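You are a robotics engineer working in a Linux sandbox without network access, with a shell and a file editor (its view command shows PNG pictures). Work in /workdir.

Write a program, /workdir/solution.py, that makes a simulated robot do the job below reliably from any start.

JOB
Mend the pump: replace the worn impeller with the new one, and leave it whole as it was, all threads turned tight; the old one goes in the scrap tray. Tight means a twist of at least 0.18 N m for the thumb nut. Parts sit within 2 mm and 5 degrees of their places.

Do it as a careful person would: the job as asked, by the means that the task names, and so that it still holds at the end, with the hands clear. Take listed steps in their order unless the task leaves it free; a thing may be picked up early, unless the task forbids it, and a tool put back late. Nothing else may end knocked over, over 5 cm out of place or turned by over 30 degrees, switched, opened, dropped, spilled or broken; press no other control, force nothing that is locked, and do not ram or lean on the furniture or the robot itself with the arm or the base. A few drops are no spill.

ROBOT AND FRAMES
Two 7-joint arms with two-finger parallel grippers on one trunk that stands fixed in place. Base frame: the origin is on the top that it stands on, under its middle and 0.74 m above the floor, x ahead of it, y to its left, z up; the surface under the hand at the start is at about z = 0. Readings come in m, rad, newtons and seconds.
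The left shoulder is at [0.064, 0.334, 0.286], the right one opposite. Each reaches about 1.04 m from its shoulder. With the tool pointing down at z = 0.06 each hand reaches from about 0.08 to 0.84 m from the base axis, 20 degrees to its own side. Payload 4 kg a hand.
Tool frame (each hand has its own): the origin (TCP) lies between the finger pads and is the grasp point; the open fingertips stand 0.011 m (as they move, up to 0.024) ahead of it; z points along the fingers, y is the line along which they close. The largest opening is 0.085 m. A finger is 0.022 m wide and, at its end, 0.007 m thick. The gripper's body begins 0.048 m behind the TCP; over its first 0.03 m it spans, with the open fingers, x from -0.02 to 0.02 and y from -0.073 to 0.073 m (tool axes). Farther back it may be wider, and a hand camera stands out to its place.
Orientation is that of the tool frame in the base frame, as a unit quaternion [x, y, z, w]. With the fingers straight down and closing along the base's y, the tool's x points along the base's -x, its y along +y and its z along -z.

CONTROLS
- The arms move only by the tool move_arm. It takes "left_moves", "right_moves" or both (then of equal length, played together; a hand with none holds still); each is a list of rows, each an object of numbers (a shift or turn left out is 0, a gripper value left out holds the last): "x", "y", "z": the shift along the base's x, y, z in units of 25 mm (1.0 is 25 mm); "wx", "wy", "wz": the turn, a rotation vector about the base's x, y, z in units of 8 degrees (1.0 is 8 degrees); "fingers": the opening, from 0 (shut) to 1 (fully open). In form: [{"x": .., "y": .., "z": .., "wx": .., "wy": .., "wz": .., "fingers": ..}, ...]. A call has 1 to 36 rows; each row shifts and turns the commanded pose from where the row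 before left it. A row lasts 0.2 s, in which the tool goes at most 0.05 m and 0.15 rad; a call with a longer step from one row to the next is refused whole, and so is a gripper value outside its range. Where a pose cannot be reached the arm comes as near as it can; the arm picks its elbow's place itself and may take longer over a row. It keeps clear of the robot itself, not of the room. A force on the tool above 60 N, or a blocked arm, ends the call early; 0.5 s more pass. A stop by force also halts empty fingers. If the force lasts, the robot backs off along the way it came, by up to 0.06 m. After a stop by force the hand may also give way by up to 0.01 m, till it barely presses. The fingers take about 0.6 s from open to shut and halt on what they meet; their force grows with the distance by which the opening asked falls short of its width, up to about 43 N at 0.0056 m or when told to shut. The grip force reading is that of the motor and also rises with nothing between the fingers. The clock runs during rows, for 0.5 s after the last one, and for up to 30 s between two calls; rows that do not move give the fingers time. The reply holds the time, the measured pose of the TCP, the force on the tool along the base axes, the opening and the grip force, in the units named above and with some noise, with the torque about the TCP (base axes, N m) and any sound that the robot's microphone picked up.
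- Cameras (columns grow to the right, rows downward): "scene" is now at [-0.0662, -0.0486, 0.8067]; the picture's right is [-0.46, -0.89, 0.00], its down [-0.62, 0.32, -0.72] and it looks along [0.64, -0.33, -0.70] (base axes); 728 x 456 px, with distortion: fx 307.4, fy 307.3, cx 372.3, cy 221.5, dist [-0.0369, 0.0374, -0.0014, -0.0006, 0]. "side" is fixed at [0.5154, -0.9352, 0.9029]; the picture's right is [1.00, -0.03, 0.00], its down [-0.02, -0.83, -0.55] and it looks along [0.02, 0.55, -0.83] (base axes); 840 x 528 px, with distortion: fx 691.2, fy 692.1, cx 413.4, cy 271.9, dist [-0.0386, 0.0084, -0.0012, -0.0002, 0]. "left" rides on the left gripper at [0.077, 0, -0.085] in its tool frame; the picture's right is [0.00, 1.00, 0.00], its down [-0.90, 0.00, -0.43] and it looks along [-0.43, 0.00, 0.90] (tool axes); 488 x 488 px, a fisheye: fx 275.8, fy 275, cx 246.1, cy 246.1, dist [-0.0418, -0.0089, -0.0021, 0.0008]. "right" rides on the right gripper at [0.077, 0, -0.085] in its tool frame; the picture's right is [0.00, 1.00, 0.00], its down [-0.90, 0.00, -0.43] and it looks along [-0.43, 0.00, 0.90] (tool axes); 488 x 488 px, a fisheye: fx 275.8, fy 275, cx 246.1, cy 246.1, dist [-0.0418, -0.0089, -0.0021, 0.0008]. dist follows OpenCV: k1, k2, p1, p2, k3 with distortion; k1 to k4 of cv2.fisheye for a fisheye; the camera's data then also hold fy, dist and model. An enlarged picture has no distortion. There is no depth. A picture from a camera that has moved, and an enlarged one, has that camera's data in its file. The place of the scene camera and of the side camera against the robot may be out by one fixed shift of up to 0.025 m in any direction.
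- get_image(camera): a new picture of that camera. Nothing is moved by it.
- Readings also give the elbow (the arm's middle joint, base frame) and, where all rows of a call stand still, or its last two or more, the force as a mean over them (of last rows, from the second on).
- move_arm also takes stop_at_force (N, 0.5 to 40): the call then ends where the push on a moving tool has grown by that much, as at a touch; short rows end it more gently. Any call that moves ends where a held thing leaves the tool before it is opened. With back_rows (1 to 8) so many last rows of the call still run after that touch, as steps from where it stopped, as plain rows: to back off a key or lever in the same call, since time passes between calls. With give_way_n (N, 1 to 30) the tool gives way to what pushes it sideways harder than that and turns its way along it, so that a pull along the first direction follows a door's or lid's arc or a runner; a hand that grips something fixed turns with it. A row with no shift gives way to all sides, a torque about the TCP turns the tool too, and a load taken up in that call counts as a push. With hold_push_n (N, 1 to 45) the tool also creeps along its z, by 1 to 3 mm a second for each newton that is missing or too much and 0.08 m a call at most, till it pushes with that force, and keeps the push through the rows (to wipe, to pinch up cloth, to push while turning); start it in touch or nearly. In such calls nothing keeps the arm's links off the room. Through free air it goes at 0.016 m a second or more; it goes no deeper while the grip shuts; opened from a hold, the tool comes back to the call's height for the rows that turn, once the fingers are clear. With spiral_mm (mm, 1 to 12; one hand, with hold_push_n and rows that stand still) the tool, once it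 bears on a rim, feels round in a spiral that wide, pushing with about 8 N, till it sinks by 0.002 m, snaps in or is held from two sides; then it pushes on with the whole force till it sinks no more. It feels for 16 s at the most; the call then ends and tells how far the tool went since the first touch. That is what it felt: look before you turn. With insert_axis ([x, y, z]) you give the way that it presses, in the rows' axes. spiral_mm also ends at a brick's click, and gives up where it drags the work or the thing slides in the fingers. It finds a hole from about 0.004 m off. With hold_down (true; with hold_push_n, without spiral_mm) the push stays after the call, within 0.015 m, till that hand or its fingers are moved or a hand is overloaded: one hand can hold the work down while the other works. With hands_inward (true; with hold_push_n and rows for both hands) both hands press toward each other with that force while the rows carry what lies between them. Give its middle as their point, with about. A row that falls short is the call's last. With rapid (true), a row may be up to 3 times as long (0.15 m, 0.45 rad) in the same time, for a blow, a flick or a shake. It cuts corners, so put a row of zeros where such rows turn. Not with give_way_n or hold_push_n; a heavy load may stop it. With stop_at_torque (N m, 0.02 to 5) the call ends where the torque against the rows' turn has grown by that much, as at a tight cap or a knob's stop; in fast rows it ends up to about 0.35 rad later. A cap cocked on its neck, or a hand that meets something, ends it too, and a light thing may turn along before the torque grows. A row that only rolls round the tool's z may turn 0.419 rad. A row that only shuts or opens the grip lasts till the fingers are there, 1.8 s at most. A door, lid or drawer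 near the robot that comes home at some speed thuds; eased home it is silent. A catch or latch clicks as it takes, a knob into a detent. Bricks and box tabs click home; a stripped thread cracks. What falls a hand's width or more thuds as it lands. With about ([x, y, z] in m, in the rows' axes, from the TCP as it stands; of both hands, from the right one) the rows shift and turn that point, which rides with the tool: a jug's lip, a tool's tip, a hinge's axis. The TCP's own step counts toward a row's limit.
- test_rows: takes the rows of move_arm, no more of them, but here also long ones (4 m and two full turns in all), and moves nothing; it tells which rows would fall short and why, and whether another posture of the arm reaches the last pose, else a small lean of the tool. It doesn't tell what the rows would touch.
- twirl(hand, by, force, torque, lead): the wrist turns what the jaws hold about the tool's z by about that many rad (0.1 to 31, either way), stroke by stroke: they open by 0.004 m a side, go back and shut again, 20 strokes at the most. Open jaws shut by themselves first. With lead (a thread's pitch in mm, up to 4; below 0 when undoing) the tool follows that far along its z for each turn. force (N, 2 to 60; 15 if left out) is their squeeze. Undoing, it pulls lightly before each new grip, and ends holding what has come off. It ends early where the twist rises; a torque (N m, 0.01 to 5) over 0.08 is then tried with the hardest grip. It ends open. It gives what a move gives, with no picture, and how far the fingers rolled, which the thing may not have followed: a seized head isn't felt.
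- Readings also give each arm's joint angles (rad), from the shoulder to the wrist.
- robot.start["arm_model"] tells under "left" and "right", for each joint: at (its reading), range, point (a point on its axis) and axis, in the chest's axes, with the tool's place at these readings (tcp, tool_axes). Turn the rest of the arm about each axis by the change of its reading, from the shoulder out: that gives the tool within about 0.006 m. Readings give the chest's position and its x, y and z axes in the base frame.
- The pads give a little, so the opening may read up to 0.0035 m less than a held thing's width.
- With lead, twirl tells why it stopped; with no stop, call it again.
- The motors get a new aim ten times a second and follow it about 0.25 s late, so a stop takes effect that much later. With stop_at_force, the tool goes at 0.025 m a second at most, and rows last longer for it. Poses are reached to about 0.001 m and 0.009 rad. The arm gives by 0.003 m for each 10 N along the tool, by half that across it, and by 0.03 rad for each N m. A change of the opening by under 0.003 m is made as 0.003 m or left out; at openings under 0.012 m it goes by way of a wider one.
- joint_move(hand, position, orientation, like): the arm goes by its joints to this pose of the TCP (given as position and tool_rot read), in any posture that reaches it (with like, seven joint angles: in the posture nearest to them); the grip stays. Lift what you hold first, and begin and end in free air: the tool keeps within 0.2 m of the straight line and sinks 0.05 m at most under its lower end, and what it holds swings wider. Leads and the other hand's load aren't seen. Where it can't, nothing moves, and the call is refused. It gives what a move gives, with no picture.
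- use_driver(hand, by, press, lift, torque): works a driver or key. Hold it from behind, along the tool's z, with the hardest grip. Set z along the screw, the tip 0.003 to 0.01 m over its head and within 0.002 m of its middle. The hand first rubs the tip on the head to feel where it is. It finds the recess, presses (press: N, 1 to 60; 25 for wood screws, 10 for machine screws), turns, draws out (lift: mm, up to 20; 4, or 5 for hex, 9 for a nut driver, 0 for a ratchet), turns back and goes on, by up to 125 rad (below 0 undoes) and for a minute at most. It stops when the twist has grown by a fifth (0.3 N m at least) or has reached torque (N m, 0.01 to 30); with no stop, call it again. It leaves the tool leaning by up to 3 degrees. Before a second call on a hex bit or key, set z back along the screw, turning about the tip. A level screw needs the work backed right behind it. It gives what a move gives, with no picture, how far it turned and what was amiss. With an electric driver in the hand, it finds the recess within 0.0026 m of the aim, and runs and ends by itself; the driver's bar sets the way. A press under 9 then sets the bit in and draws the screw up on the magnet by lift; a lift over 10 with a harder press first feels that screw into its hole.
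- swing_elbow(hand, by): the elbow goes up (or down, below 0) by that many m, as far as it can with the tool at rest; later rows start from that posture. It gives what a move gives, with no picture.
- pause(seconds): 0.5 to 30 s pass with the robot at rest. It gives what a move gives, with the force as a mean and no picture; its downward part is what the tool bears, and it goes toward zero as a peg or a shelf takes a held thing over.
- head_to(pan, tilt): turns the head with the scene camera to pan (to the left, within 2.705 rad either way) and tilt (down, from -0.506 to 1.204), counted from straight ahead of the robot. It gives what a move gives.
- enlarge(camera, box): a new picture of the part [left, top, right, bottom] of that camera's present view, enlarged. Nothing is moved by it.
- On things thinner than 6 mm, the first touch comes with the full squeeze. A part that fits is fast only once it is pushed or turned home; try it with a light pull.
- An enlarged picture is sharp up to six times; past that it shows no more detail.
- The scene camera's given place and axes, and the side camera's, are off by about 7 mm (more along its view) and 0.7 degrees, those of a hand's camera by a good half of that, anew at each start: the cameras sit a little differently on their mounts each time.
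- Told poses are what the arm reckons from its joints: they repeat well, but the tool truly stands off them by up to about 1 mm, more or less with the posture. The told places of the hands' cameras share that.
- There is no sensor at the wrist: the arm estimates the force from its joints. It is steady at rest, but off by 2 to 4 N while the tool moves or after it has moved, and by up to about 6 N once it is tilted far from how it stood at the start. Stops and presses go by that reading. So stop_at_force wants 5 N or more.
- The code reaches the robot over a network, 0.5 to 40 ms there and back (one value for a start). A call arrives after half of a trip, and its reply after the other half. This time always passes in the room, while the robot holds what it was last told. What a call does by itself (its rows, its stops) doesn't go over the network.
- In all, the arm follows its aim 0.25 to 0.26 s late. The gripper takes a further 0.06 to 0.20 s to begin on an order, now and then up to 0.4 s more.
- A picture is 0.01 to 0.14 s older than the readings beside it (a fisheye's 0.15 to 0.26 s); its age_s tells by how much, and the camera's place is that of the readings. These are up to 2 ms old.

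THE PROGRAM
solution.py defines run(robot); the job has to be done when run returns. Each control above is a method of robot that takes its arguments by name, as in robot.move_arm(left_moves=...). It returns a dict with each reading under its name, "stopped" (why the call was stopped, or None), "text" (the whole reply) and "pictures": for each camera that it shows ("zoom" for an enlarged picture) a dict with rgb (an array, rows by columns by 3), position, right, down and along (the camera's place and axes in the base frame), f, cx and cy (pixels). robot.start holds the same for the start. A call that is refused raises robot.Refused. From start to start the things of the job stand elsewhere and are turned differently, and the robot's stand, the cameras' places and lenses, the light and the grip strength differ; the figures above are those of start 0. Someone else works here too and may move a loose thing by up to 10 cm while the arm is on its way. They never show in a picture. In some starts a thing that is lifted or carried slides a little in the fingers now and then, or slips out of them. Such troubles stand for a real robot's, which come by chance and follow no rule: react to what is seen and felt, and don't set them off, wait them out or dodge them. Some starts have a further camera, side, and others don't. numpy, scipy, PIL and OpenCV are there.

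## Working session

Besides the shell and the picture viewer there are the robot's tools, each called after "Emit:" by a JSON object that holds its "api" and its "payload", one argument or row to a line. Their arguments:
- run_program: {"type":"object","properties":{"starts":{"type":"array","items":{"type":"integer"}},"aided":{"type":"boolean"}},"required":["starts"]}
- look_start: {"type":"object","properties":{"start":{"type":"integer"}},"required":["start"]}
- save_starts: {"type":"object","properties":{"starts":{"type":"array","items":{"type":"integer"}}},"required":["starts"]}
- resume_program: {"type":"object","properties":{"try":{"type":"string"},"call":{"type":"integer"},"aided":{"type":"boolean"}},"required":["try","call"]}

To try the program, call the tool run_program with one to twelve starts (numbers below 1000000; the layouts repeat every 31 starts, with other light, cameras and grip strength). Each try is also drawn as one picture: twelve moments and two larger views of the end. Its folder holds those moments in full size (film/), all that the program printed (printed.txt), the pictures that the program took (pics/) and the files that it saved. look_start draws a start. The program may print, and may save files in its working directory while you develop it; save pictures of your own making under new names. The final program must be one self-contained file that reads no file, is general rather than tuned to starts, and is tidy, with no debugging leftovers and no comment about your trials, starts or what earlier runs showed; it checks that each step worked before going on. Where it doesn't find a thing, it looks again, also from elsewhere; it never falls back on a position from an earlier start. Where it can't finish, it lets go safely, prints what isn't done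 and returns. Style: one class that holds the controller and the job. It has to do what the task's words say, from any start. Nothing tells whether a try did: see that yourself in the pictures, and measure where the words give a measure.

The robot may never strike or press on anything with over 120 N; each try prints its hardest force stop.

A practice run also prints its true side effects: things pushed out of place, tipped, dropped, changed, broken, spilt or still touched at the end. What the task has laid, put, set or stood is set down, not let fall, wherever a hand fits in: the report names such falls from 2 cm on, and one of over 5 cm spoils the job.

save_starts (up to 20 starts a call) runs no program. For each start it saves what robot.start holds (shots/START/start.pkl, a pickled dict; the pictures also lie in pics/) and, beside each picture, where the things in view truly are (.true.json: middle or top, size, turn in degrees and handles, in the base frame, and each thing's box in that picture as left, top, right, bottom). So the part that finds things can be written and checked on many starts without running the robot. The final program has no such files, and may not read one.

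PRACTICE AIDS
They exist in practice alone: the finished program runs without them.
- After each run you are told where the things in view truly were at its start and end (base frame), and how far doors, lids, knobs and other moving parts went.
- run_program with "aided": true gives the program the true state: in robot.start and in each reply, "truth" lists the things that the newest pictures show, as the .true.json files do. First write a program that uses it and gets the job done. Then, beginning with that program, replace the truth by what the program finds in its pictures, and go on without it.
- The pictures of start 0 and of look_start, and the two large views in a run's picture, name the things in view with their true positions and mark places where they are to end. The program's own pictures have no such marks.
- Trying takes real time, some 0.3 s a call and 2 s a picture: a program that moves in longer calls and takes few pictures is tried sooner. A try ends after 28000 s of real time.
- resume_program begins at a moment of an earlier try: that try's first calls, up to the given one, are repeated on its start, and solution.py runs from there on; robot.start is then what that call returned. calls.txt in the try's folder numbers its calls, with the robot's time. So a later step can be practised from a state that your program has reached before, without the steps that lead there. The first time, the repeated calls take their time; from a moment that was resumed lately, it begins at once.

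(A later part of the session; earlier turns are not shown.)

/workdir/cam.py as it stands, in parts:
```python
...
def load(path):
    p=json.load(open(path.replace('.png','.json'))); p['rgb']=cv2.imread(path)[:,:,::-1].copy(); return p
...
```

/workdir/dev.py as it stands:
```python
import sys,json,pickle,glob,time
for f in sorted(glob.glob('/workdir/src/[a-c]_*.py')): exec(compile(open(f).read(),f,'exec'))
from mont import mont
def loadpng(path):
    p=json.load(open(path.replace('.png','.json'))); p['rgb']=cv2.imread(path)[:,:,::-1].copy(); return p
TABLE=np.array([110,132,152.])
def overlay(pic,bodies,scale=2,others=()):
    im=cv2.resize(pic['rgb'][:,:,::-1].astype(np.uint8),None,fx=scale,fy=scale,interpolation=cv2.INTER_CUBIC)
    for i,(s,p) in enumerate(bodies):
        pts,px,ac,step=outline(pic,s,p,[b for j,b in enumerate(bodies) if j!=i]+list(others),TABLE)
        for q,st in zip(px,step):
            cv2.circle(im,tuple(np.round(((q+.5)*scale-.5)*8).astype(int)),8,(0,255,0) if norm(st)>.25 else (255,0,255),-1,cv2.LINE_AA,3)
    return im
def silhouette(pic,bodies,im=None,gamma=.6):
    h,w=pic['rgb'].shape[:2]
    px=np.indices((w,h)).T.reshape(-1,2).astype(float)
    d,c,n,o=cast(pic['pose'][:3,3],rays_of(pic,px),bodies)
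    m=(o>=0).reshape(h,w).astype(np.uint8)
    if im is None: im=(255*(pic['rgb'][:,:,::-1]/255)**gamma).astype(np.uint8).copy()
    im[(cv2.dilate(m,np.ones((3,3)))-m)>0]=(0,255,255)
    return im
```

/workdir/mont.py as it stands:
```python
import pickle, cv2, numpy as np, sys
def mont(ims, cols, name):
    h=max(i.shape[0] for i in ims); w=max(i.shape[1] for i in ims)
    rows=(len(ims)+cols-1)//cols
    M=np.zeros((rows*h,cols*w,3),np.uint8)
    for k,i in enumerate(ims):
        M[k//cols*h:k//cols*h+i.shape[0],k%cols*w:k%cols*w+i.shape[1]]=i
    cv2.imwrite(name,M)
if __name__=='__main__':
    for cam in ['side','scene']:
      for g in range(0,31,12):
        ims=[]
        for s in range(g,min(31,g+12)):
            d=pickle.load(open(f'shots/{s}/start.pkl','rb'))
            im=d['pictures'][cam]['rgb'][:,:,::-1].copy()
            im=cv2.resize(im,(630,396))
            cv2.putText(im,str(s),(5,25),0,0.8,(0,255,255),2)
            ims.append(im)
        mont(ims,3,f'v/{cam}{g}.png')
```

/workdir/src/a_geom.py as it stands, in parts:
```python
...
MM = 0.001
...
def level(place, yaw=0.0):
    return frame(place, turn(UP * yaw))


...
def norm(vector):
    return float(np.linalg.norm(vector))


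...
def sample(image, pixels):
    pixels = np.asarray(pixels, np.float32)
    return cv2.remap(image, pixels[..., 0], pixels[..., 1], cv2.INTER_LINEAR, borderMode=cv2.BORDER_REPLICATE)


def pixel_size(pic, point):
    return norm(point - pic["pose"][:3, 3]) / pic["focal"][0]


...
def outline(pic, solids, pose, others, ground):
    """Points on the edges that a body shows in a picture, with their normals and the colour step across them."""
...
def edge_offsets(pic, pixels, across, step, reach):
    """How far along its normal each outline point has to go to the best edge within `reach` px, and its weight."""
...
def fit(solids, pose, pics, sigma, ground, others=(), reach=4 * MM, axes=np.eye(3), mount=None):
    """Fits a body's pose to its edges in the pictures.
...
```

View /workdir/v/m.png

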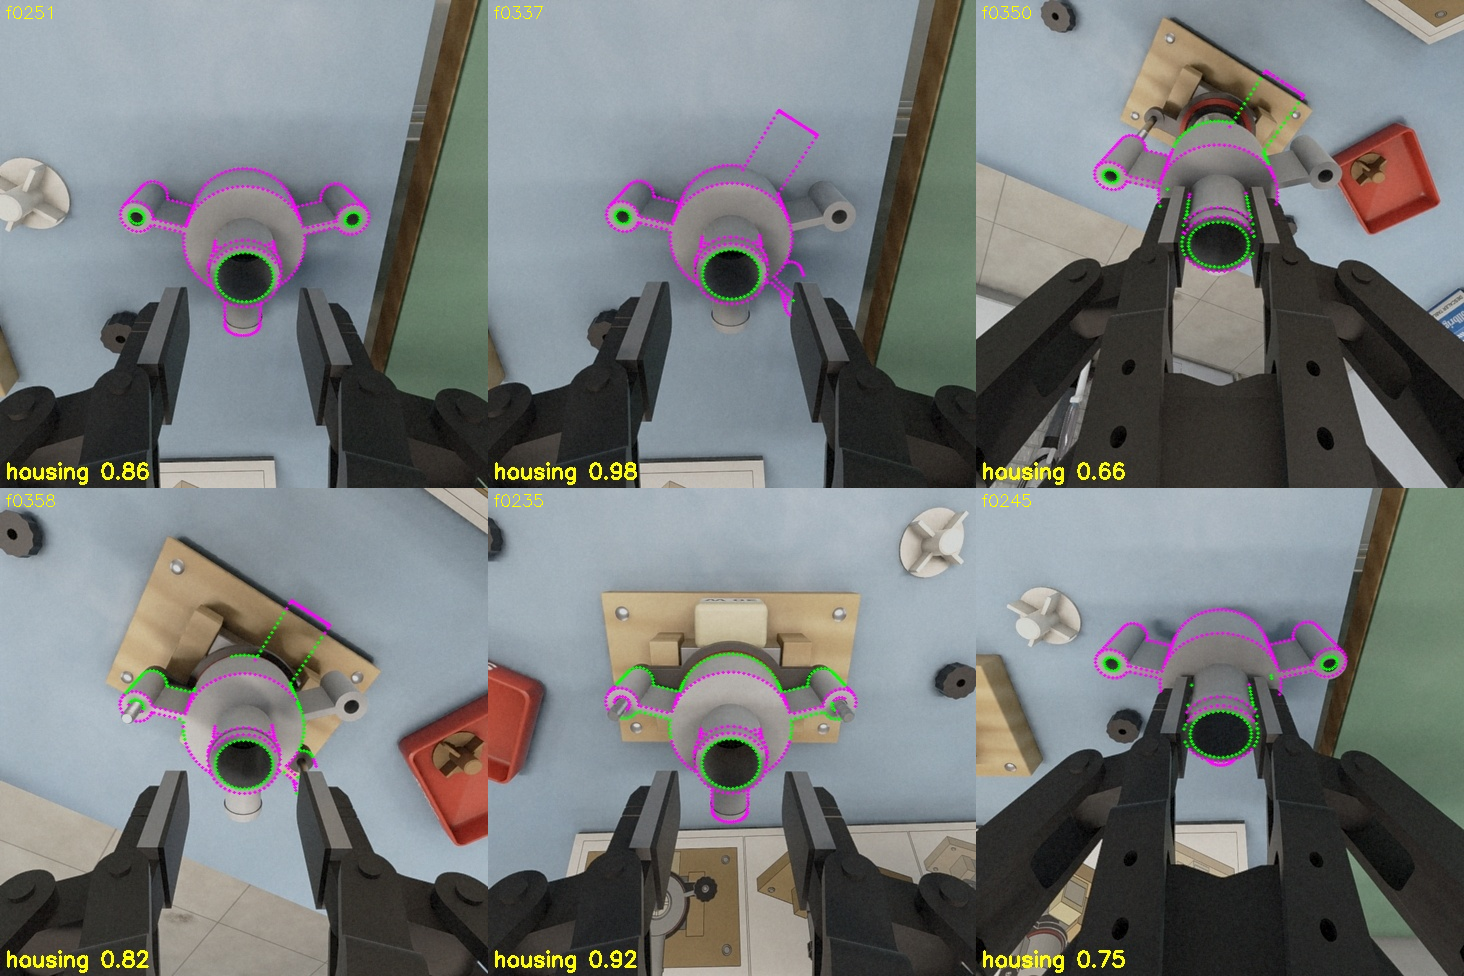

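```bash
cd /workdir && cat > t5.py <<'EOF'
from dev import *
def score(pic,solids,pose,others,ground,thr):
    points,pixels,across,step=outline(pic,solids,pose,others,ground)
    if len(points)<8: return [0]*len(thr)
    size=pixel_size(pic,points.mean(0))
    span=np.arange(-5,6)
    line = pixels[:, None] + span[None, :, None] * across[:, None]
    along = across @ [[0, 1], [-1, 0]]
    profile = sum(sample(pic["rgb"], line + side * along[:, None]) for side in (-2, -1, 0, 1, 2)) / 5
    slope = profile[:, 2:] - profile[:, :-2]
    strength = np.linalg.norm(slope, axis=2)
    contrast = strength / np.sqrt(profile[:, 1:-1].mean(2) + 12)
    offset,weight,expected=edge_offsets(pic,pixels,across,step,3.0)
    c=contrast[np.arange(len(offset)),np.clip(np.round(offset).astype(int)+4,0,8)]
    ok=np.abs(offset)<max(1.2,.45*MM/size)
    return [ (ok&(c>t)).sum()/max(len(ok),25) for t in thr]
thr=(0.5,0.7,0.875,1.1)
for run in sorted(glob.glob('runs/023_start*')):
    for n in pickle.load(open(run+'/notes.pkl','rb')):
        if n['name']!='housing': continue
        pic=dict(n['pic'],rgb=n['pic']['rgb'].astype(np.float32))
        pose,share=n['best']
        s=score(pic,n['solids'],pose,n['others'],n['ground'],thr)
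        w=[]
        for a in (150,210):
            p,_=fit(n['solids'],pose@level((0,0,0),np.radians(a)),[pic],[8*MM,8*MM,MM/2,.004,.004,.15],n['ground'],n['others'],reach=7*MM)
            w.append(score(pic,n['solids'],p,n['others'],n['ground'],thr))
        print(run[-7:],n['n'],'z%.0f'%(pose[2,3]/MM),'%.2f'%share,np.round(s,2),np.round(np.max(w,0),2))
EOF
python3 t5.py
```

```text
start10 236 z75 0.91 [0.85 0.85 0.84 0.82] [0.7  0.68 0.66 0.65]
start10 246 z29 0.69 [0.78 0.75 0.74 0.7 ] [0.72 0.69 0.67 0.65]
start10 252 z-0 0.97 [0.68 0.67 0.66 0.64] [0.8  0.8  0.79 0.77]
start10 322 z-0 0.95 [0.83 0.82 0.81 0.79] [0.66 0.65 0.63 0.62]
start10 334 z134 0.69 [0.77 0.75 0.74 0.73] [0.65 0.63 0.62 0.61]
start10 342 z75 0.90 [0.87 0.86 0.85 0.83] [0.66 0.62 0.62 0.6 ]
start11 236 z75 0.87 [0.84 0.84 0.84 0.82] [0.76 0.72 0.71 0.7 ]
start11 246 z30 0.63 [0.82 0.81 0.81 0.8 ] [0.73 0.73 0.73 0.72]
start11 252 z-0 0.91 [0.85 0.84 0.83 0.82] [0.7  0.68 0.67 0.66]
start11 318 z-0 0.88 [0.86 0.85 0.84 0.82] [0.7  0.68 0.67 0.65]
start11 330 z135 0.70 [0.78 0.76 0.75 0.74] [0.74 0.72 0.7  0.67]
start11 338 z135 0.71 [0.79 0.79 0.79 0.77] [0.74 0.73 0.72 0.7 ]
start11 346 z74 0.91 [0.84 0.83 0.83 0.82] [0.71 0.68 0.68 0.66]
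start12 228 z74 0.97 [0.88 0.88 0.87 0.87] [0.73 0.71 0.69 0.68]
start12 238 z30 0.63 [0.81 0.81 0.78 0.76] [0.78 0.73 0.71 0.68]
start12 244 z-1 0.86 [0.83 0.82 0.79 0.77] [0.75 0.69 0.67 0.65]
start12 314 z-1 0.89 [0.86 0.85 0.83 0.82] [0.73 0.69 0.67 0.65]
start12 326 z135 0.70 [0.8  0.79 0.79 0.76] [0.79 0.77 0.75 0.73]
start12 334 z74 0.95 [0.91 0.9  0.89 0.89] [0.76 0.75 0.72 0.7 ]
start13 235 z75 0.92 [0.87 0.87 0.86 0.84] [0.76 0.72 0.7  0.7 ]
start13 245 z29 0.75 [0.78 0.76 0.73 0.69] [0.79 0.77 0.74 0.69]
start13 251 z-0 0.86 [0.8  0.79 0.79 0.77] [0.78 0.75 0.74 0.71]
start13 337 z-0 0.98 [0.71 0.68 0.67 0.66] [0.81 0.81 0.8  0.78]
start13 350 z134 0.66 [0.75 0.73 0.71 0.7 ] [0.79 0.78 0.76 0.74]
start13 358 z74 0.82 [0.73 0.72 0.7  0.68] [0.83 0.83 0.82 0.81]
start14 235 z75 0.93 [0.86 0.85 0.85 0.83] [0.69 0.68 0.68 0.66]
start14 245 z30 0.66 [0.8  0.78 0.76 0.73] [0.72 0.71 0.68 0.66]
start14 251 z-1 0.86 [0.82 0.81 0.79 0.76] [0.66 0.65 0.64 0.61]
start14 319 z-1 0.86 [0.85 0.82 0.81 0.78] [0.66 0.64 0.63 0.61]
start14 331 z135 0.67 [0.72 0.71 0.7  0.68] [0.71 0.68 0.67 0.65]
start14 339 z74 0.93 [0.8  0.78 0.77 0.76] [0.66 0.62 0.61 0.6 ]
_start3 236 z75 0.94 [0.82 0.82 0.81 0.75] [0.71 0.68 0.66 0.62]
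_start3 246 z30 0.62 [0.77 0.74 0.7  0.65] [0.7  0.66 0.63 0.59]
_start3 252 z-0 0.88 [0.82 0.81 0.78 0.75] [0.69 0.67 0.65 0.63]
_start3 344 z-0 0.89 [0.84 0.82 0.8  0.78] [0.66 0.65 0.64 0.61]
_start3 356 z134 0.70 [0.76 0.75 0.72 0.69] [0.75 0.73 0.71 0.67]
_start3 364 z74 0.87 [0.82 0.81 0.79 0.77] [0.69 0.66 0.64 0.62]
_start4 236 z75 0.94 [0.89 0.88 0.87 0.86] [0.75 0.74 0.73 0.73]
_start4 246 z30 0.65 [0.83 0.83 0.82 0.79] [0.75 0.74 0.73 0.7 ]
_start4 252 z-0 0.93 [0.89 0.89 0.88 0.87] [0.75 0.74 0.72 0.71]
_start4 322 z-0 0.89 [0.87 0.87 0.85 0.83] [0.76 0.76 0.74 0.72]
_start4 334 z135 0.69 [0.76 0.76 0.75 0.74] [0.78 0.78 0.77 0.75]
_start4 342 z135 0.74 [0.77 0.77 0.76 0.75] [0.81 0.79 0.76 0.74]
_start4 350 z136 0.72 [0.79 0.79 0.78 0.78] [0.79 0.78 0.76 0.73]
_start4 358 z74 0.89 [0.84 0.84 0.83 0.82] [0.77 0.75 0.74 0.73]
_start5 236 z74 0.95 [0.92 0.91 0.91 0.9 ] [0.78 0.73 0.73 0.72]
_start5 246 z29 0.74 [0.78 0.77 0.76 0.74] [0.77 0.75 0.74 0.73]
_start5 252 z-1 0.83 [0.82 0.81 0.8  0.78] [0.73 0.71 0.7  0.69]
_start5 326 z-1 0.83 [0.82 0.81 0.81 0.79] [0.71 0.69 0.68 0.67]
_start5 338 z135 0.76 [0.74 0.73 0.72 0.71] [0.78 0.78 0.76 0.74]
_start5 346 z74 0.91 [0.88 0.87 0.86 0.86] [0.75 0.73 0.71 0.7 ]
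_start6 235 z75 0.94 [0.9  0.89 0.89 0.87] [0.74 0.71 0.69 0.68]
_start6 245 z30 0.78 [0.81 0.8  0.77 0.75] [0.77 0.75 0.73 0.71]
_start6 251 z-0 0.88 [0.84 0.83 0.79 0.77] [0.73 0.71 0.7  0.68]
_start6 324 z-0 0.10 [0.17 0.11 0.07 0.05] [0.16 0.11 0.08 0.05]
_start6 330 z-0 0.83 [0.78 0.76 0.75 0.74] [0.65 0.62 0.61 0.59]
_start6 336 z-0 0.89 [0.84 0.83 0.81 0.79] [0.77 0.74 0.71 0.69]
_start6 348 z135 0.83 [0.78 0.77 0.76 0.74] [0.82 0.8  0.77 0.74]
_start6 356 z74 0.93 [0.87 0.87 0.86 0.83] [0.75 0.7  0.68 0.67]
_start7 247 z74 0.95 [0.87 0.86 0.85 0.83] [0.74 0.71 0.69 0.67]
_start7 257 z30 0.66 [0.81 0.8  0.78 0.76] [0.78 0.77 0.75 0.72]
_start7 263 z-1 0.86 [0.85 0.85 0.84 0.81] [0.72 0.7  0.68 0.67]
_start7 335 z-1 0.88 [0.86 0.86 0.84 0.83] [0.69 0.67 0.67 0.64]
_start7 347 z136 0.76 [0.83 0.83 0.82 0.81] [0.75 0.73 0.73 0.72]
_start7 355 z74 0.95 [0.88 0.87 0.87 0.84] [0.74 0.7  0.69 0.67]
_start8 236 z74 0.87 [0.81 0.78 0.77 0.74] [0.69 0.66 0.63 0.59]
_start8 246 z29 0.59 [0.81 0.78 0.72 0.66] [0.71 0.69 0.65 0.6 ]
_start8 252 z-1 0.83 [0.83 0.82 0.8  0.75] [0.68 0.67 0.66 0.63]
_start8 325 z-1 0.85 [0.84 0.82 0.79 0.74] [0.67 0.65 0.64 0.61]
_start8 337 z135 0.69 [0.75 0.74 0.73 0.7 ] [0.76 0.73 0.72 0.71]
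_start8 345 z74 0.90 [0.83 0.81 0.79 0.77] [0.69 0.65 0.63 0.59]
_start9 243 z74 0.94 [0.86 0.85 0.85 0.82] [0.77 0.69 0.68 0.66]
_start9 253 z29 0.70 [0.83 0.83 0.8  0.75] [0.76 0.75 0.73 0.68]
_start9 259 z-0 0.86 [0.84 0.82 0.81 0.78] [0.77 0.75 0.74 0.73]
_start9 327 z-1 0.88 [0.85 0.84 0.83 0.81] [0.72 0.7  0.69 0.68]
_start9 341 z-1 0.72 [0.81 0.79 0.78 0.75] [0.65 0.63 0.62 0.6 ]
_start9 347 z-1 0.85 [0.85 0.84 0.83 0.81] [0.7  0.68 0.68 0.67]
_start9 359 z135 0.77 [0.79 0.79 0.76 0.74] [0.77 0.75 0.73 0.69]
_start9 367 z74 0.92 [0.85 0.83 0.83 0.81] [0.71 0.66 0.64 0.63]
```

```bash
cd /workdir && for r in runs/023_start* runs/017_start* runs/014_start0; do echo "== $r"; grep -n -B3 -A6 -E "SLIP" $r/printed.txt | cut -c1-230; done | head -120
```

```text
== runs/023_start10
== runs/023_start11
== runs/023_start12
== runs/023_start13
== runs/023_start14
== runs/023_start3
== runs/023_start4
== runs/023_start5
== runs/023_start6
== runs/023_start7
== runs/023_start8
== runs/023_start9
74- 450.3 #327 sight housing [[-220.6  123.7   -0.6] tilt 0.1 yaw -0.3] 0.88 [0.88] | [ 454.3 -209.4  104.6] yaw 45 F [0.1 1.3 1.8] Tz 0.17 w 42.5 j7 -2.265 el [ 0.24 -0.2   0.64] 
75- 455.4 #331 grip housing | [ 454.2 -208.6   58.7] yaw 45 F [-0.1  0.3  1.7] Tz 0.19 w 27.9 j7 -2.204 el [ 0.27 -0.19  0.62] 
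76- 457.8 #333    . | [ 453.9 -208.6  162. ] yaw 45 F [ 0.4 -0.9  0.4] Tz 0.07 w 0.0 j7 -2.335 el [ 0.2  -0.21  0.66] stopped in row 5 (right hand): the held thing left the tool; the commanded pose is now the measured one
77: 457.8 #333 SLIP housing [[-220.7  123.7  102.7] tilt 0.3 yaw -0.2] | [ 453.9 -208.6  162. ] yaw 45 F [ 0.4 -0.9  0.4] Tz 0.07 w 0.0 j7 -2.335 el [ 0.2  -0.21  0.66] stopped in row 5 (right hand): the held thing left the tool; 
78- 463.1 #339 find housing 0.56 [[-234.1  157.4    0. ] tilt 0.0 yaw -0.0] | [ 453.9 -209.7  270. ] yaw 45 F [ 0.2 -0.2  0.2] Tz 0.07 w 85.3 j7 -2.433 el [ 0.16 -0.24  0.69] 
79- 465.9 #341 sight housing [[-232.4  157.6   -0.5] tilt 0.2 yaw 4.1] 0.72 [0.72, 0.72, 0.57, 0.72, 0.56, 0.58] | [ 453.9 -209.7  270. ] yaw 45 F [ 0.2 -0.3  0.2] Tz 0.07 w 85.3 j7 -2.433 el [ 0.16 -0.24  0.69] 
80- 465.9 #341 grasp housing 0 77.53799 | [ 453.9 -209.7  270. ] yaw 45 F [ 0.2 -0.3  0.2] Tz 0.07 w 85.3 j7 -2.433 el [ 0.16 -0.24  0.69] 
81- 473.0 #347 sight housing [[-232.3  157.8   -0.8] tilt 0.2 yaw 4.1] 0.85 [0.85, 0.64, 0.56, 0.85, 0.62, 0.64] | [ 468.8 -178.   103.9] yaw 49 F [0.7 0.8 1.5] Tz 0.17 w 41.5 j7 -2.293 el [ 0.25 -0.19  0.64] 
82- 479.7 #351 grip housing | [ 469.3 -177.3   58.4] yaw 49 F [ 0.3 -1.3  1.7] Tz 0.15 w 27.9 j7 -2.429 el [ 0.29 -0.21  0.62] 
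83- 487.9 #357 seat [[-0.2  0.1 75. ] tilt 0.0 yaw -0.1] 0.79 | [ 521.9 -453.3  193.9] yaw 45 F [-0.6  0.3  0. ] Tz 0.11 w 27.9 j7 -1.911 el [ 0.27 -0.34  0.65] 
== runs/017_start1
== runs/017_start2
81- 460.7 #342 sight housing [[-240.1 -111.9   -0. ] tilt 0.4 yaw 4.7] 0.96 [0.96] | [430.5 274.6 104.4] yaw -40 F [0.6 0.3 0.7] Tz 0.1 w 42.5 j7 -1.707 el [0.24 0.11 0.6 ] 
82- 466.0 #346 grip housing | [431.1 274.3  60. ] yaw -40 F [-0.2 -0.2  0.5] Tz 0.25 w 28.0 j7 -1.62 el [0.27 0.1  0.57] 
83- 468.3 #348    . | [431.  274.  161.9] yaw -41 F [ 1.  -0.9 -0.9] Tz 0.05 w 0.0 j7 -1.819 el [0.2  0.12 0.62] stopped in row 5 (left hand): the held thing left the tool; the commanded pose is now the measured one
84: 468.3 #348 SLIP housing [[-240.4 -112.2  101.9] tilt 0.2 yaw 4.6] | [431.  274.  161.9] yaw -41 F [ 1.  -0.9 -0.9] Tz 0.05 w 0.0 j7 -1.819 el [0.2  0.12 0.62] stopped in row 5 (left hand): the held thing left the tool; the com
85- 473.5 #354 find housing 0.38 [[-244.  -130.5    0. ] tilt 0.0 yaw 15.3] | [430.8 273.9 270. ] yaw -45 F [ 0.5  0.3 -0.8] Tz 0.11 w 85.3 j7 -1.929 el [0.15 0.15 0.66] 
86- 489.4 #356 sight housing [[-244.  -134.6   -0.1] tilt 0.1 yaw 20.9] 0.74 [0.74, 0.74] | [430.8 273.9 270. ] yaw -45 F [ 0.4  0.1 -0.9] Tz 0.09 w 85.3 j7 -1.929 el [0.15 0.15 0.66] 
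87- 489.4 #356 grasp housing 0 59.96279 | [430.8 273.9 270. ] yaw -45 F [ 0.4  0.1 -0.9] Tz 0.09 w 85.3 j7 -1.929 el [0.15 0.15 0.66] 
88- 495.3 #362 sight housing [[-243.6 -134.     0. ] tilt 0.2 yaw 21.0] 0.93 [0.93] | [443.9 255.4 104.3] yaw -24 F [ 0.5 -0.4  0.1] Tz 0.13 w 42.5 j7 -2.005 el [0.24 0.08 0.58] 
89- 500.2 #366 grip housing | [444.3 256.1  59.6] yaw -24 F [ 0.8 -0.5 -1.1] Tz 0.23 w 28.0 j7 -1.991 el [0.26 0.1  0.57] 
90- 508.0 #372 seat [[ 0.1 -0.9 75. ] tilt 0.0 yaw 0.0] 0.71 | [522.2 523.2 194.1] yaw -45 F [ 0.5  0.1 -0.8] Tz 0.36 w 28.0 j7 -1.442 el [0.34 0.29 0.6 ] 
== runs/014_start0
```

```bash
cd /workdir && sed -n '/STEP 6/,$p' runs/023_start10/printed.txt | cut -c1-260 | head -70; grep -c . runs/014_start0/printed.txt; sed -n 10,30p runs/014_start0/printed.txt | cut -c1-250
```

```text
=== STEP 6 call 343
 485.2 #343 grasp first nut 0 50.399994 | [ 559.5 -486.9  178.6] yaw -111 F [ 1.3 -1.5  0.3] Tz -0.17 w 38.7 j7 0.859 el [ 0.27 -0.59  0.54] 
 493.9 #350 sight first nut [[-169.   -11.2    0. ] tilt 0.1 yaw 177.0] 0.97 [0.97] | [ 431.  -376.    69.7] yaw 45 F [ 3.  -1.8  0.1] Tz -0.08 w 39.0 j7 -1.093 el [ 0.34 -0.1   0.49] 
 498.4 #354 grip first nut | [ 430.9 -376.3   24.7] yaw 45 F [ 1.4 -1.   0.9] Tz -0.03 w 25.3 j7 -1.031 el [ 0.36 -0.1   0.47] 
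 507.7 #361 seat [[-49.5 -14.2 109. ] tilt 0.0 yaw -0.2] 0.69 | [ 514.1 -461.7  159.2] yaw -135 F [ 2.  -1.8  2.5] Tz 0.04 w 25.6 j7 0.726 el [ 0.24 -0.48  0.63] 
 508.9 #363 held first nut [-0.59, -0.42, 24.67] -> [-0.59, -0.42, 24.67] [0.17, 0.26] 0.24 | [ 514.1 -461.7  159.3] yaw -135 F [ 2.  -1.9  2.4] Tz 0.04 w 25.6 j7 0.726 el [ 0.24 -0.48  0.63] 
 512.1 #365    . | [ 514.3 -461.7  142.2] yaw -135 F [ 1.5 -1.7  1.8] Tz 0.09 w 25.6 j7 0.714 el [ 0.25 -0.48  0.63] stopped in row 8 (right hand): the force on the tool changed by as much as was asked; the commanded pose now lies on the row's line, as far alo
 512.1 #365 touch 2.48 | [ 514.3 -461.7  142.2] yaw -135 F [ 1.5 -1.7  1.8] Tz 0.09 w 25.6 j7 0.714 el [ 0.25 -0.48  0.63] stopped in row 8 (right hand): the force on the tool changed by as much as was asked; the commanded pose now lies on the row's line, as f
 640.9 #445 nut [[-49.9 -14.2 107.2] tilt 0.1 yaw 1.0] 0.18 | [ 514.3 -463.6  133. ] yaw 45 F [ 2.7 -1.5  0.9] Tz -0.04 w 36.5 j7 -1.255 el [ 0.37 -0.2   0.54] 
 643.4 #448 nut [[-47.7 -15.6 108.4] tilt 0.1 yaw 17.3] 0.27 | [ 513.9 -463.3  132.8] yaw 15 F [ 0.1 -1.1  0.9] Tz -0.1 w 36.5 j7 -1.71 el [ 0.39 -0.18  0.5 ] 
 646.0 #451 nut [[-50.1 -15.5 108.7] tilt 0.1 yaw -4.6] 0.24 | [ 513.7 -463.3  132.6] yaw -15 F [1.9 0.4 0.6] Tz -0.09 w 36.5 j7 -2.178 el [ 0.4  -0.17  0.47] 
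 648.7 #454 nut [[-50.3 -14.1 109.5] tilt 0.0 yaw 30.2] 0.27 | [ 513.8 -463.3  133.3] yaw -45 F [ 2.  -1.3  1.6] Tz -0.12 w 36.5 j7 -2.648 el [ 0.42 -0.16  0.43] 
 661.2 #464 find first nut 0.15 [[ 72.2 209.1  12.6] tilt 90.0 yaw -135.0] | [ 513.2 -461.5  269.3] yaw 46 F [ 1.9 -1.7 -0.5] Tz -0.05 w 85.1 j7 -1.688 el [ 0.27 -0.28  0.65] 
 661.2 #464 find first nut 0.15 [[-202.8  156.    14.1] tilt 180.0 yaw 108.0] | [ 513.2 -461.5  269.3] yaw 46 F [ 1.9 -1.7 -0.5] Tz -0.05 w 85.1 j7 -1.688 el [ 0.27 -0.28  0.65] 
 661.2 #464 find first nut 0.1 [[-190.3  194.2   12.6] tilt 90.0 yaw -15.0] | [ 513.2 -461.5  269.3] yaw 46 F [ 1.9 -1.7 -0.5] Tz -0.05 w 85.1 j7 -1.688 el [ 0.27 -0.28  0.65] 
 670.4 #471 find first nut 0.62 [[-205.9  157.5   14.1] tilt 180.0 yaw 108.0] | [ 513.4 -462.   269.5] yaw 109 F [ 2.7 -2.8  1.3] Tz -0.04 w 85.1 j7 -0.96 el [ 0.22 -0.39  0.67] 
 675.2 #473 sight first nut [[-208.5  157.4   13.9] tilt 179.8 yaw 96.3] 0.89 [0.89] | [ 513.4 -462.   269.5] yaw 109 F [ 2.7 -2.8  1.2] Tz -0.04 w 85.1 j7 -0.96 el [ 0.22 -0.39  0.67] 
 675.2 #473 grasp first nut 0 11.2 | [ 513.4 -462.   269.5] yaw 109 F [ 2.7 -2.8  1.2] Tz -0.04 w 85.1 j7 -0.96 el [ 0.22 -0.39  0.67] 
 683.1 #480 sight first nut [[-209.6  157.5   14.2] tilt 179.9 yaw 34.9] 0.99 [0.99] | [ 521.9 -229.9  163.7] yaw 46 F [ 2.3 -0.7  1.5] Tz -0.04 w 39.7 j7 -2.094 el [ 0.25 -0.17  0.63] 
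 683.1 #480 leaning grasp -3.71 0.03 0.0 | [ 521.9 -229.9  163.7] yaw 46 F [ 2.3 -0.7  1.5] Tz -0.04 w 39.7 j7 -2.094 el [ 0.25 -0.17  0.63] 
 694.1 #487 grip first nut | [ 521.1 -235.2   24. ] yaw -92 F [-0.4 -1.6  2.4] Tz 0.0 w 25.6 j7 0.38 el [ 0.41 -0.5   0.45] 
 704.5 #494 held first nut [6.96, 0.92, 9.79] -> [6.55, 0.34, 10.13] [0.31, -0.01] 0.93 | [ 478.1 -280.2   48.9] yaw -134 F [ 1.7 -1.3  0.6] Tz 0.33 w 25.6 j7 0.833 el [ 0.26 -0.65  0.47] 
 708.0 #496    . | [ 478.8 -280.7   23.5] yaw -134 F [ 1.7 -1.6  2.6] Tz 0.44 w 25.6 j7 0.876 el [ 0.27 -0.66  0.45] stopped in row 9 (right hand): the force on the tool changed by as much as was asked; the commanded pose now lies on the row's line, as far alo
 708.0 #496 touch 4.17 | [ 478.8 -280.7   23.5] yaw -134 F [ 1.7 -1.6  2.6] Tz 0.44 w 25.6 j7 0.876 el [ 0.27 -0.66  0.45] stopped in row 9 (right hand): the force on the tool changed by as much as was asked; the commanded pose now lies on the row's line, as f
 711.2 #500 sight first nut [[-205.   115.2   14.5] tilt 179.9 yaw 150.6] 0.98 [0.44, 0.98] | [ 478.  -280.9   68.2] yaw -134 F [ 2.4  1.  -0.9] Tz 0.18 w 36.5 j7 0.784 el [ 0.24 -0.65  0.49] 
 711.2 #500 grasp first nut 0 50.399994 | [ 478.  -280.9   68.2] yaw -134 F [ 2.4  1.  -0.9] Tz 0.18 w 36.5 j7 0.784 el [ 0.24 -0.65  0.49] 
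 722.1 #507 sight first nut [[-205.   115.5   14.5] tilt 179.8 yaw 137.9] 0.97 [0.97] | [ 494.7 -261.7  163.2] yaw 45 F [2.6 0.2 3.4] Tz -0.21 w 39.0 j7 -2.51 el [ 0.25 -0.31  0.66] 
 722.1 #507 leaning grasp -3.65 0.03 0.0 | [ 494.7 -261.7  163.2] yaw 45 F [2.6 0.2 3.4] Tz -0.21 w 39.0 j7 -2.51 el [ 0.25 -0.31  0.66] 
 732.4 #514 grip first nut | [ 495.4 -261.3   24. ] yaw -137 F [ 0.5 -2.4  2.5] Tz 0.13 w 25.9 j7 -0.442 el [ 0.39 -0.53  0.45] 
 741.8 #520 held first nut [0.26, 0.15, 9.48] -> [0.03, 0.31, 10.08] [0.06, -0.0] 0.92 | [ 480.4 -277.1   52.8] yaw -135 F [ 2.3 -1.1  2.9] Tz 0.48 w 25.9 j7 -0.525 el [ 0.16 -0.74  0.23] 
 745.6 #522    . | [ 479.7 -277.2   24.8] yaw -135 F [ 1.7 -2.   2.5] Tz 0.42 w 25.9 j7 -0.489 el [ 0.15 -0.73  0.2 ] stopped in row 11 (right hand): the force on the tool changed by as much as was asked; the commanded pose now lies on the row's line, as far a
 745.6 #522 touch 0.36 | [ 479.7 -277.2   24.8] yaw -135 F [ 1.7 -2.   2.5] Tz 0.42 w 25.9 j7 -0.489 el [ 0.15 -0.73  0.2 ] stopped in row 11 (right hand): the force on the tool changed by as much as was asked; the commanded pose now lies on the row's line, as
 749.0 #526 sight first nut [[-205.3  121.3   14.2] tilt 179.7 yaw 163.5] 1.0 [0.43, 1.0] | [ 480.  -277.4   69.5] yaw -135 F [ 1.7 -1.8  0.4] Tz 0.36 w 36.8 j7 -0.539 el [ 0.16 -0.74  0.25] 
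 749.0 #526 grasp first nut 0 44.799995 | [ 480.  -277.4   69.5] yaw -135 F [ 1.7 -1.8  0.4] Tz 0.36 w 36.8 j7 -0.539 el [ 0.16 -0.74  0.25] 
 763.0 #533 sight first nut [[-205.7  121.3   14.4] tilt 179.9 yaw 170.8] 0.97 [0.97] | [ 499.6 -257.2  163.4] yaw 45 F [ 1.7 -2.7  0.2] Tz -0.13 w 39.7 j7 0.745 el [ 0.25 -0.27  0.66] 
 763.0 #533 leaning grasp -3.65 0.03 0.0 | [ 499.6 -257.2  163.4] yaw 45 F [ 1.7 -2.7  0.2] Tz -0.13 w 39.7 j7 0.745 el [ 0.25 -0.27  0.66] 
 772.8 #540 grip first nut | [ 500.  -257.4   24.1] yaw -119 F [ 3.3 -1.8  4.1] Tz -0.11 w 25.6 j7 -1.189 el [ 0.31 -0.03  0.43] 
 780.7 #546 held first nut [0.44, -0.94, 9.7] -> [-0.13, 0.46, 10.47] [0.25, 0.03] 0.93 | [ 482.  -279.2   53.1] yaw -135 F [ 1.7 -2.   3.2] Tz 0.38 w 25.6 j7 -0.077 el [ 0.44 -0.29  0.47] 
 784.4 #548    . | [ 480.6 -277.8   24.7] yaw -135 F [ 1.7 -2.6  2.9] Tz 0.51 w 25.6 j7 -0.026 el [ 0.45 -0.3   0.44] stopped in row 10 (right hand): the force on the tool changed by as much as was asked; the commanded pose now lies on the row's line, as far a
 784.4 #548 touch -0.26 | [ 480.6 -277.8   24.7] yaw -135 F [ 1.7 -2.6  2.9] Tz 0.51 w 25.6 j7 -0.026 el [ 0.45 -0.3   0.44] stopped in row 10 (right hand): the force on the tool changed by as much as was asked; the commanded pose now lies on the row's line, a
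 787.4 #552 sight first nut [[-202.8  117.5   14.3] tilt 179.8 yaw -174.2] 1.0 [0.47, 1.0] | [ 480.9 -278.4   69.2] yaw -135 F [ 3.1 -2.3  0.9] Tz 0.53 w 36.5 j7 -0.096 el [ 0.42 -0.29  0.49] 
 787.4 #552 grasp first nut 0 50.399994 | [ 480.9 -278.4   69.2] yaw -135 F [ 3.1 -2.3  0.9] Tz 0.53 w 36.5 j7 -0.096 el [ 0.42 -0.29  0.49] 
 799.1 #559 sight first nut [[-202.9  117.7   14.5] tilt 180.0 yaw -13.9] 0.98 [0.98] | [ 499.5 -260.9  164.1] yaw 45 F [ 4.1 -2.   2. ] Tz 0.02 w 39.0 j7 1.477 el [ 0.26 -0.07  0.54] 
 799.1 #559 leaning grasp -3.65 0.03 0.0 | [ 499.5 -260.9  164.1] yaw 45 F [ 4.1 -2.   2. ] Tz 0.02 w 39.0 j7 1.477 el [ 0.26 -0.07  0.54] 
 810.1 #566 grip first nut | [ 499.5 -261.3   24.2] yaw 155 F [ 1.6 -1.4  2.8] Tz -0.06 w 25.6 j7 -2.611 el [ 0.32 -0.    0.31] 
 822.0 #573 held first nut [-0.84, 0.17, 9.71] -> [-1.47, 0.29, 10.63] [-0.21, -0.17] 0.93 | [ 484.5 -275.9   55.8] yaw 45 F [ 2.8 -0.7  3. ] Tz 0.2 w 25.6 j7 2.773 el [ 0.33 -0.32  0.61] 
 825.5 #575    . | [ 483.7 -276.9   26.6] yaw 45 F [ 0.8 -0.8  2.3] Tz 0.13 w 25.3 j7 2.885 el [ 0.36 -0.32  0.58] stopped in row 10 (right hand): the force on the tool changed by as much as was asked; the commanded pose now lies on the row's line, as far alon
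 825.5 #575 touch -0.1 | [ 483.7 -276.9   26.6] yaw 45 F [ 0.8 -0.8  2.3] Tz 0.13 w 25.3 j7 2.885 el [ 0.36 -0.32  0.58] stopped in row 10 (right hand): the force on the tool changed by as much as was asked; the commanded pose now lies on the row's line, as fa
 828.7 #579 sight first nut [[-198.8  110.    14.2] tilt 179.9 yaw 17.5] 0.91 [0.47, 0.91] | [ 483.6 -276.5   71.4] yaw 45 F [ 2.3 -1.5  1.6] Tz 0.36 w 36.5 j7 2.709 el [ 0.31 -0.32  0.62] 
 828.7 #579 grasp first nut 0 55.999992 | [ 483.6 -276.5   71.4] yaw 45 F [ 2.3 -1.5  1.6] Tz 0.36 w 36.5 j7 2.709 el [ 0.31 -0.32  0.62] 
 836.1 #585 sight first nut [[-198.7  109.9   14.5] tilt 179.9 yaw 126.7] 0.98 [0.98] | [ 496.3 -268.3  164.3] yaw 45 F [ 2.6 -1.7  1.9] Tz 0.06 w 39.0 j7 1.136 el [ 0.24 -0.18  0.64] 
 836.1 #585 leaning grasp -3.65 0.03 0.0 | [ 496.3 -268.3  164.3] yaw 45 F [ 2.6 -1.7  1.9] Tz 0.06 w 39.0 j7 1.136 el [ 0.24 -0.18  0.64] 
 846.2 #592 grip first nut | [ 496.7 -269.2   24.8] yaw -147 F [ 1.7 -2.1  2.8] Tz -0.01 w 25.9 j7 -1.606 el [ 0.32 -0.02  0.4 ] 
 854.1 #598 held first nut [-0.66, 0.09, 10.27] -> [-0.71, -0.13, 11.13] [0.03, -0.04] 0.91 | [ 481.3 -277.4   54.6] yaw -135 F [ 3.6 -2.4  1.4] Tz 0.61 w 25.9 j7 -0.091 el [ 0.44 -0.29  0.47] 
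 857.8 #600    . | [ 481.  -277.8   26. ] yaw -135 F [ 2.4 -2.3  3.1] Tz 0.53 w 25.9 j7 -0.017 el [ 0.45 -0.31  0.44] stopped in row 10 (right hand): the force on the tool changed by as much as was asked; the commanded pose now lies on the row's line, as far a
 857.8 #600 touch 0.35 | [ 481.  -277.8   26. ] yaw -135 F [ 2.4 -2.3  3.1] Tz 0.53 w 25.9 j7 -0.017 el [ 0.45 -0.31  0.44] stopped in row 10 (right hand): the force on the tool changed by as much as was asked; the commanded pose now lies on the row's line, as
 860.9 #604 sight first nut [[-207.3  125.6   14.3] tilt 179.8 yaw -178.9] 0.98 [0.12, 0.98] | [ 480.7 -277.9   70.9] yaw -135 F [ 2.7 -1.5  1.8] Tz 0.44 w 36.8 j7 -0.096 el [ 0.42 -0.3   0.5 ] 
 860.9 #604 grasp first nut 0 42.387596 | [ 480.7 -277.9   70.9] yaw -135 F [ 2.7 -1.5  1.8] Tz 0.44 w 36.8 j7 -0.096 el [ 0.42 -0.3   0.5 ] 
 872.4 #611 sight first nut [[-207.2  125.8   14.5] tilt 179.9 yaw -156.1] 0.98 [0.98] | [ 500.6 -251.7  164.5] yaw 45 F [ 2.4 -1.9  2.8] Tz 0.02 w 39.7 j7 1.429 el [ 0.26 -0.07  0.55] 
 872.4 #611 leaning grasp -3.65 0.03 0.0 | [ 500.6 -251.7  164.5] yaw 45 F [ 2.4 -1.9  2.8] Tz 0.02 w 39.7 j7 1.429 el [ 0.26 -0.07  0.55] 
 882.4 #618 grip first nut | [ 501.  -251.9   24.4] yaw -103 F [ 2.  -1.5  1.6] Tz 0.05 w 25.6 j7 -0.873 el [ 0.31 -0.    0.36] 
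 890.5 #624 held first nut [-0.36, 0.54, 9.95] -> [0.31, -0.12, 10.41] [-0.02, -0.37] 0.91 | [ 480.6 -276.9   54.6] yaw -135 F [ 3.8 -2.8  2.4] Tz 0.7 w 25.6 j7 -0.08 el [ 0.44 -0.29  0.47] 
 895.5 #626    . | [ 497.8 -260.8   39.5] yaw -135 F [ 0.8 -2.3 -1. ] Tz -0.49 w 25.6 j7 -2.044 el [ 0.34 -0.02  0.37] stopped in row 5 (right hand): the force on the tool changed by as much as was asked; the commanded pose now lies on the row's line, as far a
 895.5 #626 touch 12.02 | [ 497.8 -260.8   39.5] yaw -135 F [ 0.8 -2.3 -1. ] Tz -0.49 w 25.6 j7 -2.044 el [ 0.34 -0.02  0.37] stopped in row 5 (right hand): the force on the tool changed by as much as was asked; the commanded pose now lies on the row's line, a
 899.0 #628 SHORT [-16.31, 0.38, -23.21] [-0.0, 0.01, 0.0] | [ 497.2 -260.9  156.2] yaw -135 F [ 1.3 -1.9  0.4] Tz -0.3 w 25.6 j7 -1.747 el [ 0.34 -0.02  0.33] 
 900.7 #630 SHORT [-15.83, 0.61, -22.69] [-0.0, 0.01, 0.0] | [ 497.  -260.8  156.9] yaw -135 F [ 2.1 -1.4  0.2] Tz -0.43 w 25.6 j7 -1.747 el [ 0.34 -0.02  0.33] 
 902.5 #632 SHORT [-15.84, 0.68, -22.81] [-0.0, 0.01, 0.0] | [ 496.9 -260.8  156.8] yaw -135 F [ 2.1 -1.5  0.2] Tz -0.42 w 25.6 j7 -1.747 el [ 0.34 -0.02  0.33] 
Not done: the arm does not get where it has to go
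  File "solution.py", line 1069, in park
    self.travel(shifted(self.holding_at(spot, yaw), UP * 0.03))
63
  50.7 #35 find new impeller -0.41 [[  55.  -264.9    0. ] tilt 0.0 yaw 45.6] | [ 522.6 -451.9  300.3] yaw 44 F [-0.1  1.2 -0.9] Tz 0.01 w 85.3 j7 -1.477 el [ 0.32 -0.21  0.59] 
  56.6 #41 find new impeller 0.32 [[  9.9 100.1  -0. ] tilt 0.0 yaw 45.6] | [ 522.5 -452.1  300.1] yaw 134 F [-2.   0.  -0.3] Tz 0.04 w 85.3 j7 -0.461 el [ 0.23 -0.36  0.67] 
  58.4 #43 sight new impeller [[ 9.4 98.4 -0.2] tilt 0.1 yaw 62.6] 0.78 | [ 522.5 -452.1  300.1] yaw 134 F [-2.   0.  -0.4] Tz 0.04 w 85.3 j7 -0.461 el [ 0.23 -0.36  0.67] 
  68.9 #51 grip first nut | [ 478.6 -427.1  137.3] yaw 44 F [ 2.9 -0.3  1.8] Tz 0.16 w 25.8 j7 -1.276 el [ 0.34 -0.17  0.56] 
  72.3 #53 stroke 1 | [ 478.2 -427.   137.9] yaw -136 F [ 1.6 -2.   0.8] Tz 0.02 w 25.8 j7 0.358 el [ 0.23 -0.54  0.61] 
  82.7 #59 stroke 2 | [ 478.6 -426.7  138.4] yaw -136 F [ 0.6  1.3 -0.5] Tz -0.05 w 25.8 j7 0.363 el [ 0.23 -0.54  0.61] 
  93.5 #65 stroke 3 | [ 478.2 -427.2  139.2] yaw -135 F [-3.1  0.6  2.8] Tz 0.08 w 25.8 j7 0.368 el [ 0.23 -0.54  0.61] 
 104.0 #71 stroke 4 | [ 478.1 -427.   139.8] yaw -136 F [-4.4 -0.7  1.8] Tz 0.13 w 25.8 j7 0.368 el [ 0.23 -0.54  0.61] 
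 112.9 #77 stroke 5 | [ 478.3 -427.2  140. ] yaw -135 F [-2.9 -0.7  0.8] Tz 0.05 w 25.8 j7 0.374 el [ 0.23 -0.54  0.61] 
 123.4 #83 stroke 6 | [ 478.4 -427.   141.1] yaw -135 F [1.9 0.4 0.1] Tz 0.04 w 25.8 j7 0.372 el [ 0.23 -0.54  0.61] 
 132.6 #89 stroke 7 | [ 478.4 -427.2  140.8] yaw -135 F [-3.  -0.5  1.2] Tz 0.03 w 25.8 j7 0.37 el [ 0.23 -0.54  0.61] 
 133.4 #90 pull 0.0 | [ 478.4 -427.2  140.8] yaw -135 F [ 1.1 -1.7 -8.1] Tz 0.03 w 25.8 j7 0.37 el [ 0.23 -0.54  0.61] 
 143.7 #97 stroke 8 | [ 478.7 -426.6  141.6] yaw -136 F [1.2 0.5 0. ] Tz -0.01 w 25.8 j7 0.374 el [ 0.23 -0.54  0.61] 
 144.5 #98 pull 0.0 | [ 478.7 -426.7  141.6] yaw -136 F [ 4.2  0.6 -9.2] Tz -0.04 w 25.8 j7 0.374 el [ 0.23 -0.54  0.61] 
 156.4 #105 stroke 9 | [ 477.8 -427.3  141.9] yaw -136 F [-3.8 -0.4  0.8] Tz 0.0 w 25.8 j7 0.367 el [ 0.23 -0.54  0.61] 
 157.2 #106 pull 0.0 | [ 477.8 -427.3  141.9] yaw -136 F [-1.6 -1.8 -9.3] Tz 0.04 w 25.8 j7 0.368 el [ 0.23 -0.54  0.61] 
 167.6 #113 stroke 10 | [ 478.2 -427.   142.6] yaw -136 F [-0.1 -1.4  0.8] Tz -0.11 w 25.8 j7 0.365 el [ 0.23 -0.54  0.61] 
 168.3 #114 pull 0.0 | [ 478.2 -427.   142.6] yaw -136 F [ 2.5 -1.1 -7.3] Tz -0.08 w 25.8 j7 0.368 el [ 0.23 -0.54  0.61] 
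 178.0 #121 stroke 11 | [ 478.3 -426.8  143.2] yaw -135 F [1.2 0.1 0.6] Tz 0.0 w 25.8 j7 0.375 el [ 0.23 -0.54  0.61] 
 178.7 #122 pull 0.0 | [ 478.4 -426.8  143.2] yaw -135 F [ 3.4 -0.1 -6.7] Tz 0.03 w 25.8 j7 0.377 el [ 0.23 -0.54  0.61] 
 188.5 #129 stroke 12 | [ 478.1 -427.4  144. ] yaw -135 F [-2.7  0.   4.1] Tz 0.08 w 25.8 j7 0.379 el [ 0.23 -0.54  0.61] 
```

```bash
cd /workdir && sed -n '355,385p' runs/023_start10/calls.txt | cut -c1-200; ls runs/023_start10 runs/024_start10; cat runs/024_start10/printed.txt | cut -c1-400 | head -30; cat exp_head.py
```

```text
355 499.3 s move_arm
356 501.4 s move_arm
357 504.1 s move_arm
358 505.8 s move_arm
359 506.7 s move_arm
360 507.7 s pause
361 507.7 s enlarge
362 508.9 s pause
363 508.9 s enlarge
364 510.1 s move_arm
365 512.1 s move_arm
366 513.0 s move_arm
367 514.0 s move_arm
368 514.9 s move_arm
369 515.6 s move_arm
370 518.5 s move_arm
371 519.4 s move_arm
372 522.1 s move_arm
373 522.9 s move_arm
374 523.8 s move_arm
375 524.5 s move_arm
376 527.9 s move_arm
377 529.5 s move_arm
378 532.3 s move_arm
379 533.0 s move_arm
380 533.9 s move_arm
381 534.6 s move_arm
382 538.0 s move_arm
383 539.9 s move_arm
384 542.7 s move_arm
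385 543.4 s move_arm
runs/023_start10:
calls.txt
f0035.jpg
f0127.jpg
f0133.jpg
f0139.jpg
f0223.jpg
f0229.jpg
f0236.jpg
f0246.jpg
f0252.jpg
f0258.jpg
f0274.jpg
f0276.jpg
f0282.jpg
f0289.jpg
f0299.jpg
f0301.jpg
f0314.jpg
f0322.jpg
f0332.jpg
f0334.jpg
f0342.jpg
f0350.jpg
f0361.jpg
f0363.jpg
f0445.jpg
f0448.jpg
f0451.jpg
f0454.jpg
f0473.jpg
f0480.jpg
f0494.jpg
f0500.jpg
f0507.jpg
f0520.jpg
f0526.jpg
f0533.jpg
f0546.jpg
f0552.jpg
f0559.jpg
f0573.jpg
f0579.jpg
f0585.jpg
f0598.jpg
f0604.jpg
f0611.jpg
f0624.jpg
film
film.png
map.png
notes.pkl
pics
printed.txt
solution.py
state0.pkl
state1.pkl
state2.pkl
state3.pkl
state4.pkl
state5.pkl
state6.pkl

runs/024_start10:
calls.txt
f0351.jpg
f0369.jpg
f0373.jpg
f0384.jpg
f0386.jpg
film
film.png
log.txt
notes.pkl
pics
printed.txt
solution.py
state6.pkl
trace.txt
Not done: x
#358 SLIP first nut
import numpy as np
from scipy.spatial.transform import Rotation as R
np.set_printoptions(suppress=True, linewidth=250, precision=2)
class X:
    def __init__(s,robot,h): s.r,s.h=robot,h
    def yaw(s,st):
        m=R.from_quat(st[s.h+'_tool_rot']).as_matrix()@np.diag([-1,1,-1]); return np.degrees(np.arctan2(m[1,0]-m[0,1],m[0,0]+m[1,1]))
    def nut(s,st):
        p=np.array(st[s.h+'_position']); t=s.r.get_image(camera=s.h)['truth']
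        c=[x for x in t if x['name']=='thumb nut']
        if not c: return None
        x=min(c,key=lambda x:np.linalg.norm(np.array(x['centre'])-p))
        return x['centre'][2],x['yaw'],x['foot_top_z']
    def read(s,tag,n=8,pic=True):
        ss=[s.r.pause(seconds=0.5) for _ in range(n)]; h=s.h
        t=np.array([x[h+'_wrist_torque'][2] for x in ss])
        print(tag,'yaw %.1f'%s.yaw(ss[-1]),'z',ss[-1][h+'_position'][2],'F',ss[-1][h+'_mean force'],'w',ss[-1][h+'_gripper_width'],'gf',ss[-1][h+'_finger_force'],'mean %.3f sd %.3f'%(t.mean(),t.std()),s.nut(ss[-1]) if pic else '')
        return ss[-1]
    def mv(s,rows,**k): return s.r.move_arm(**{s.h+'_moves':rows},**k)
    def roll(s,deg,per=20,**k):
        n=int(abs(deg)/per)+1; return s.mv([{'wz':deg/8/n}]*n,**k)
    def fingers(s,w): return s.mv([{'fingers':w/85}])
```

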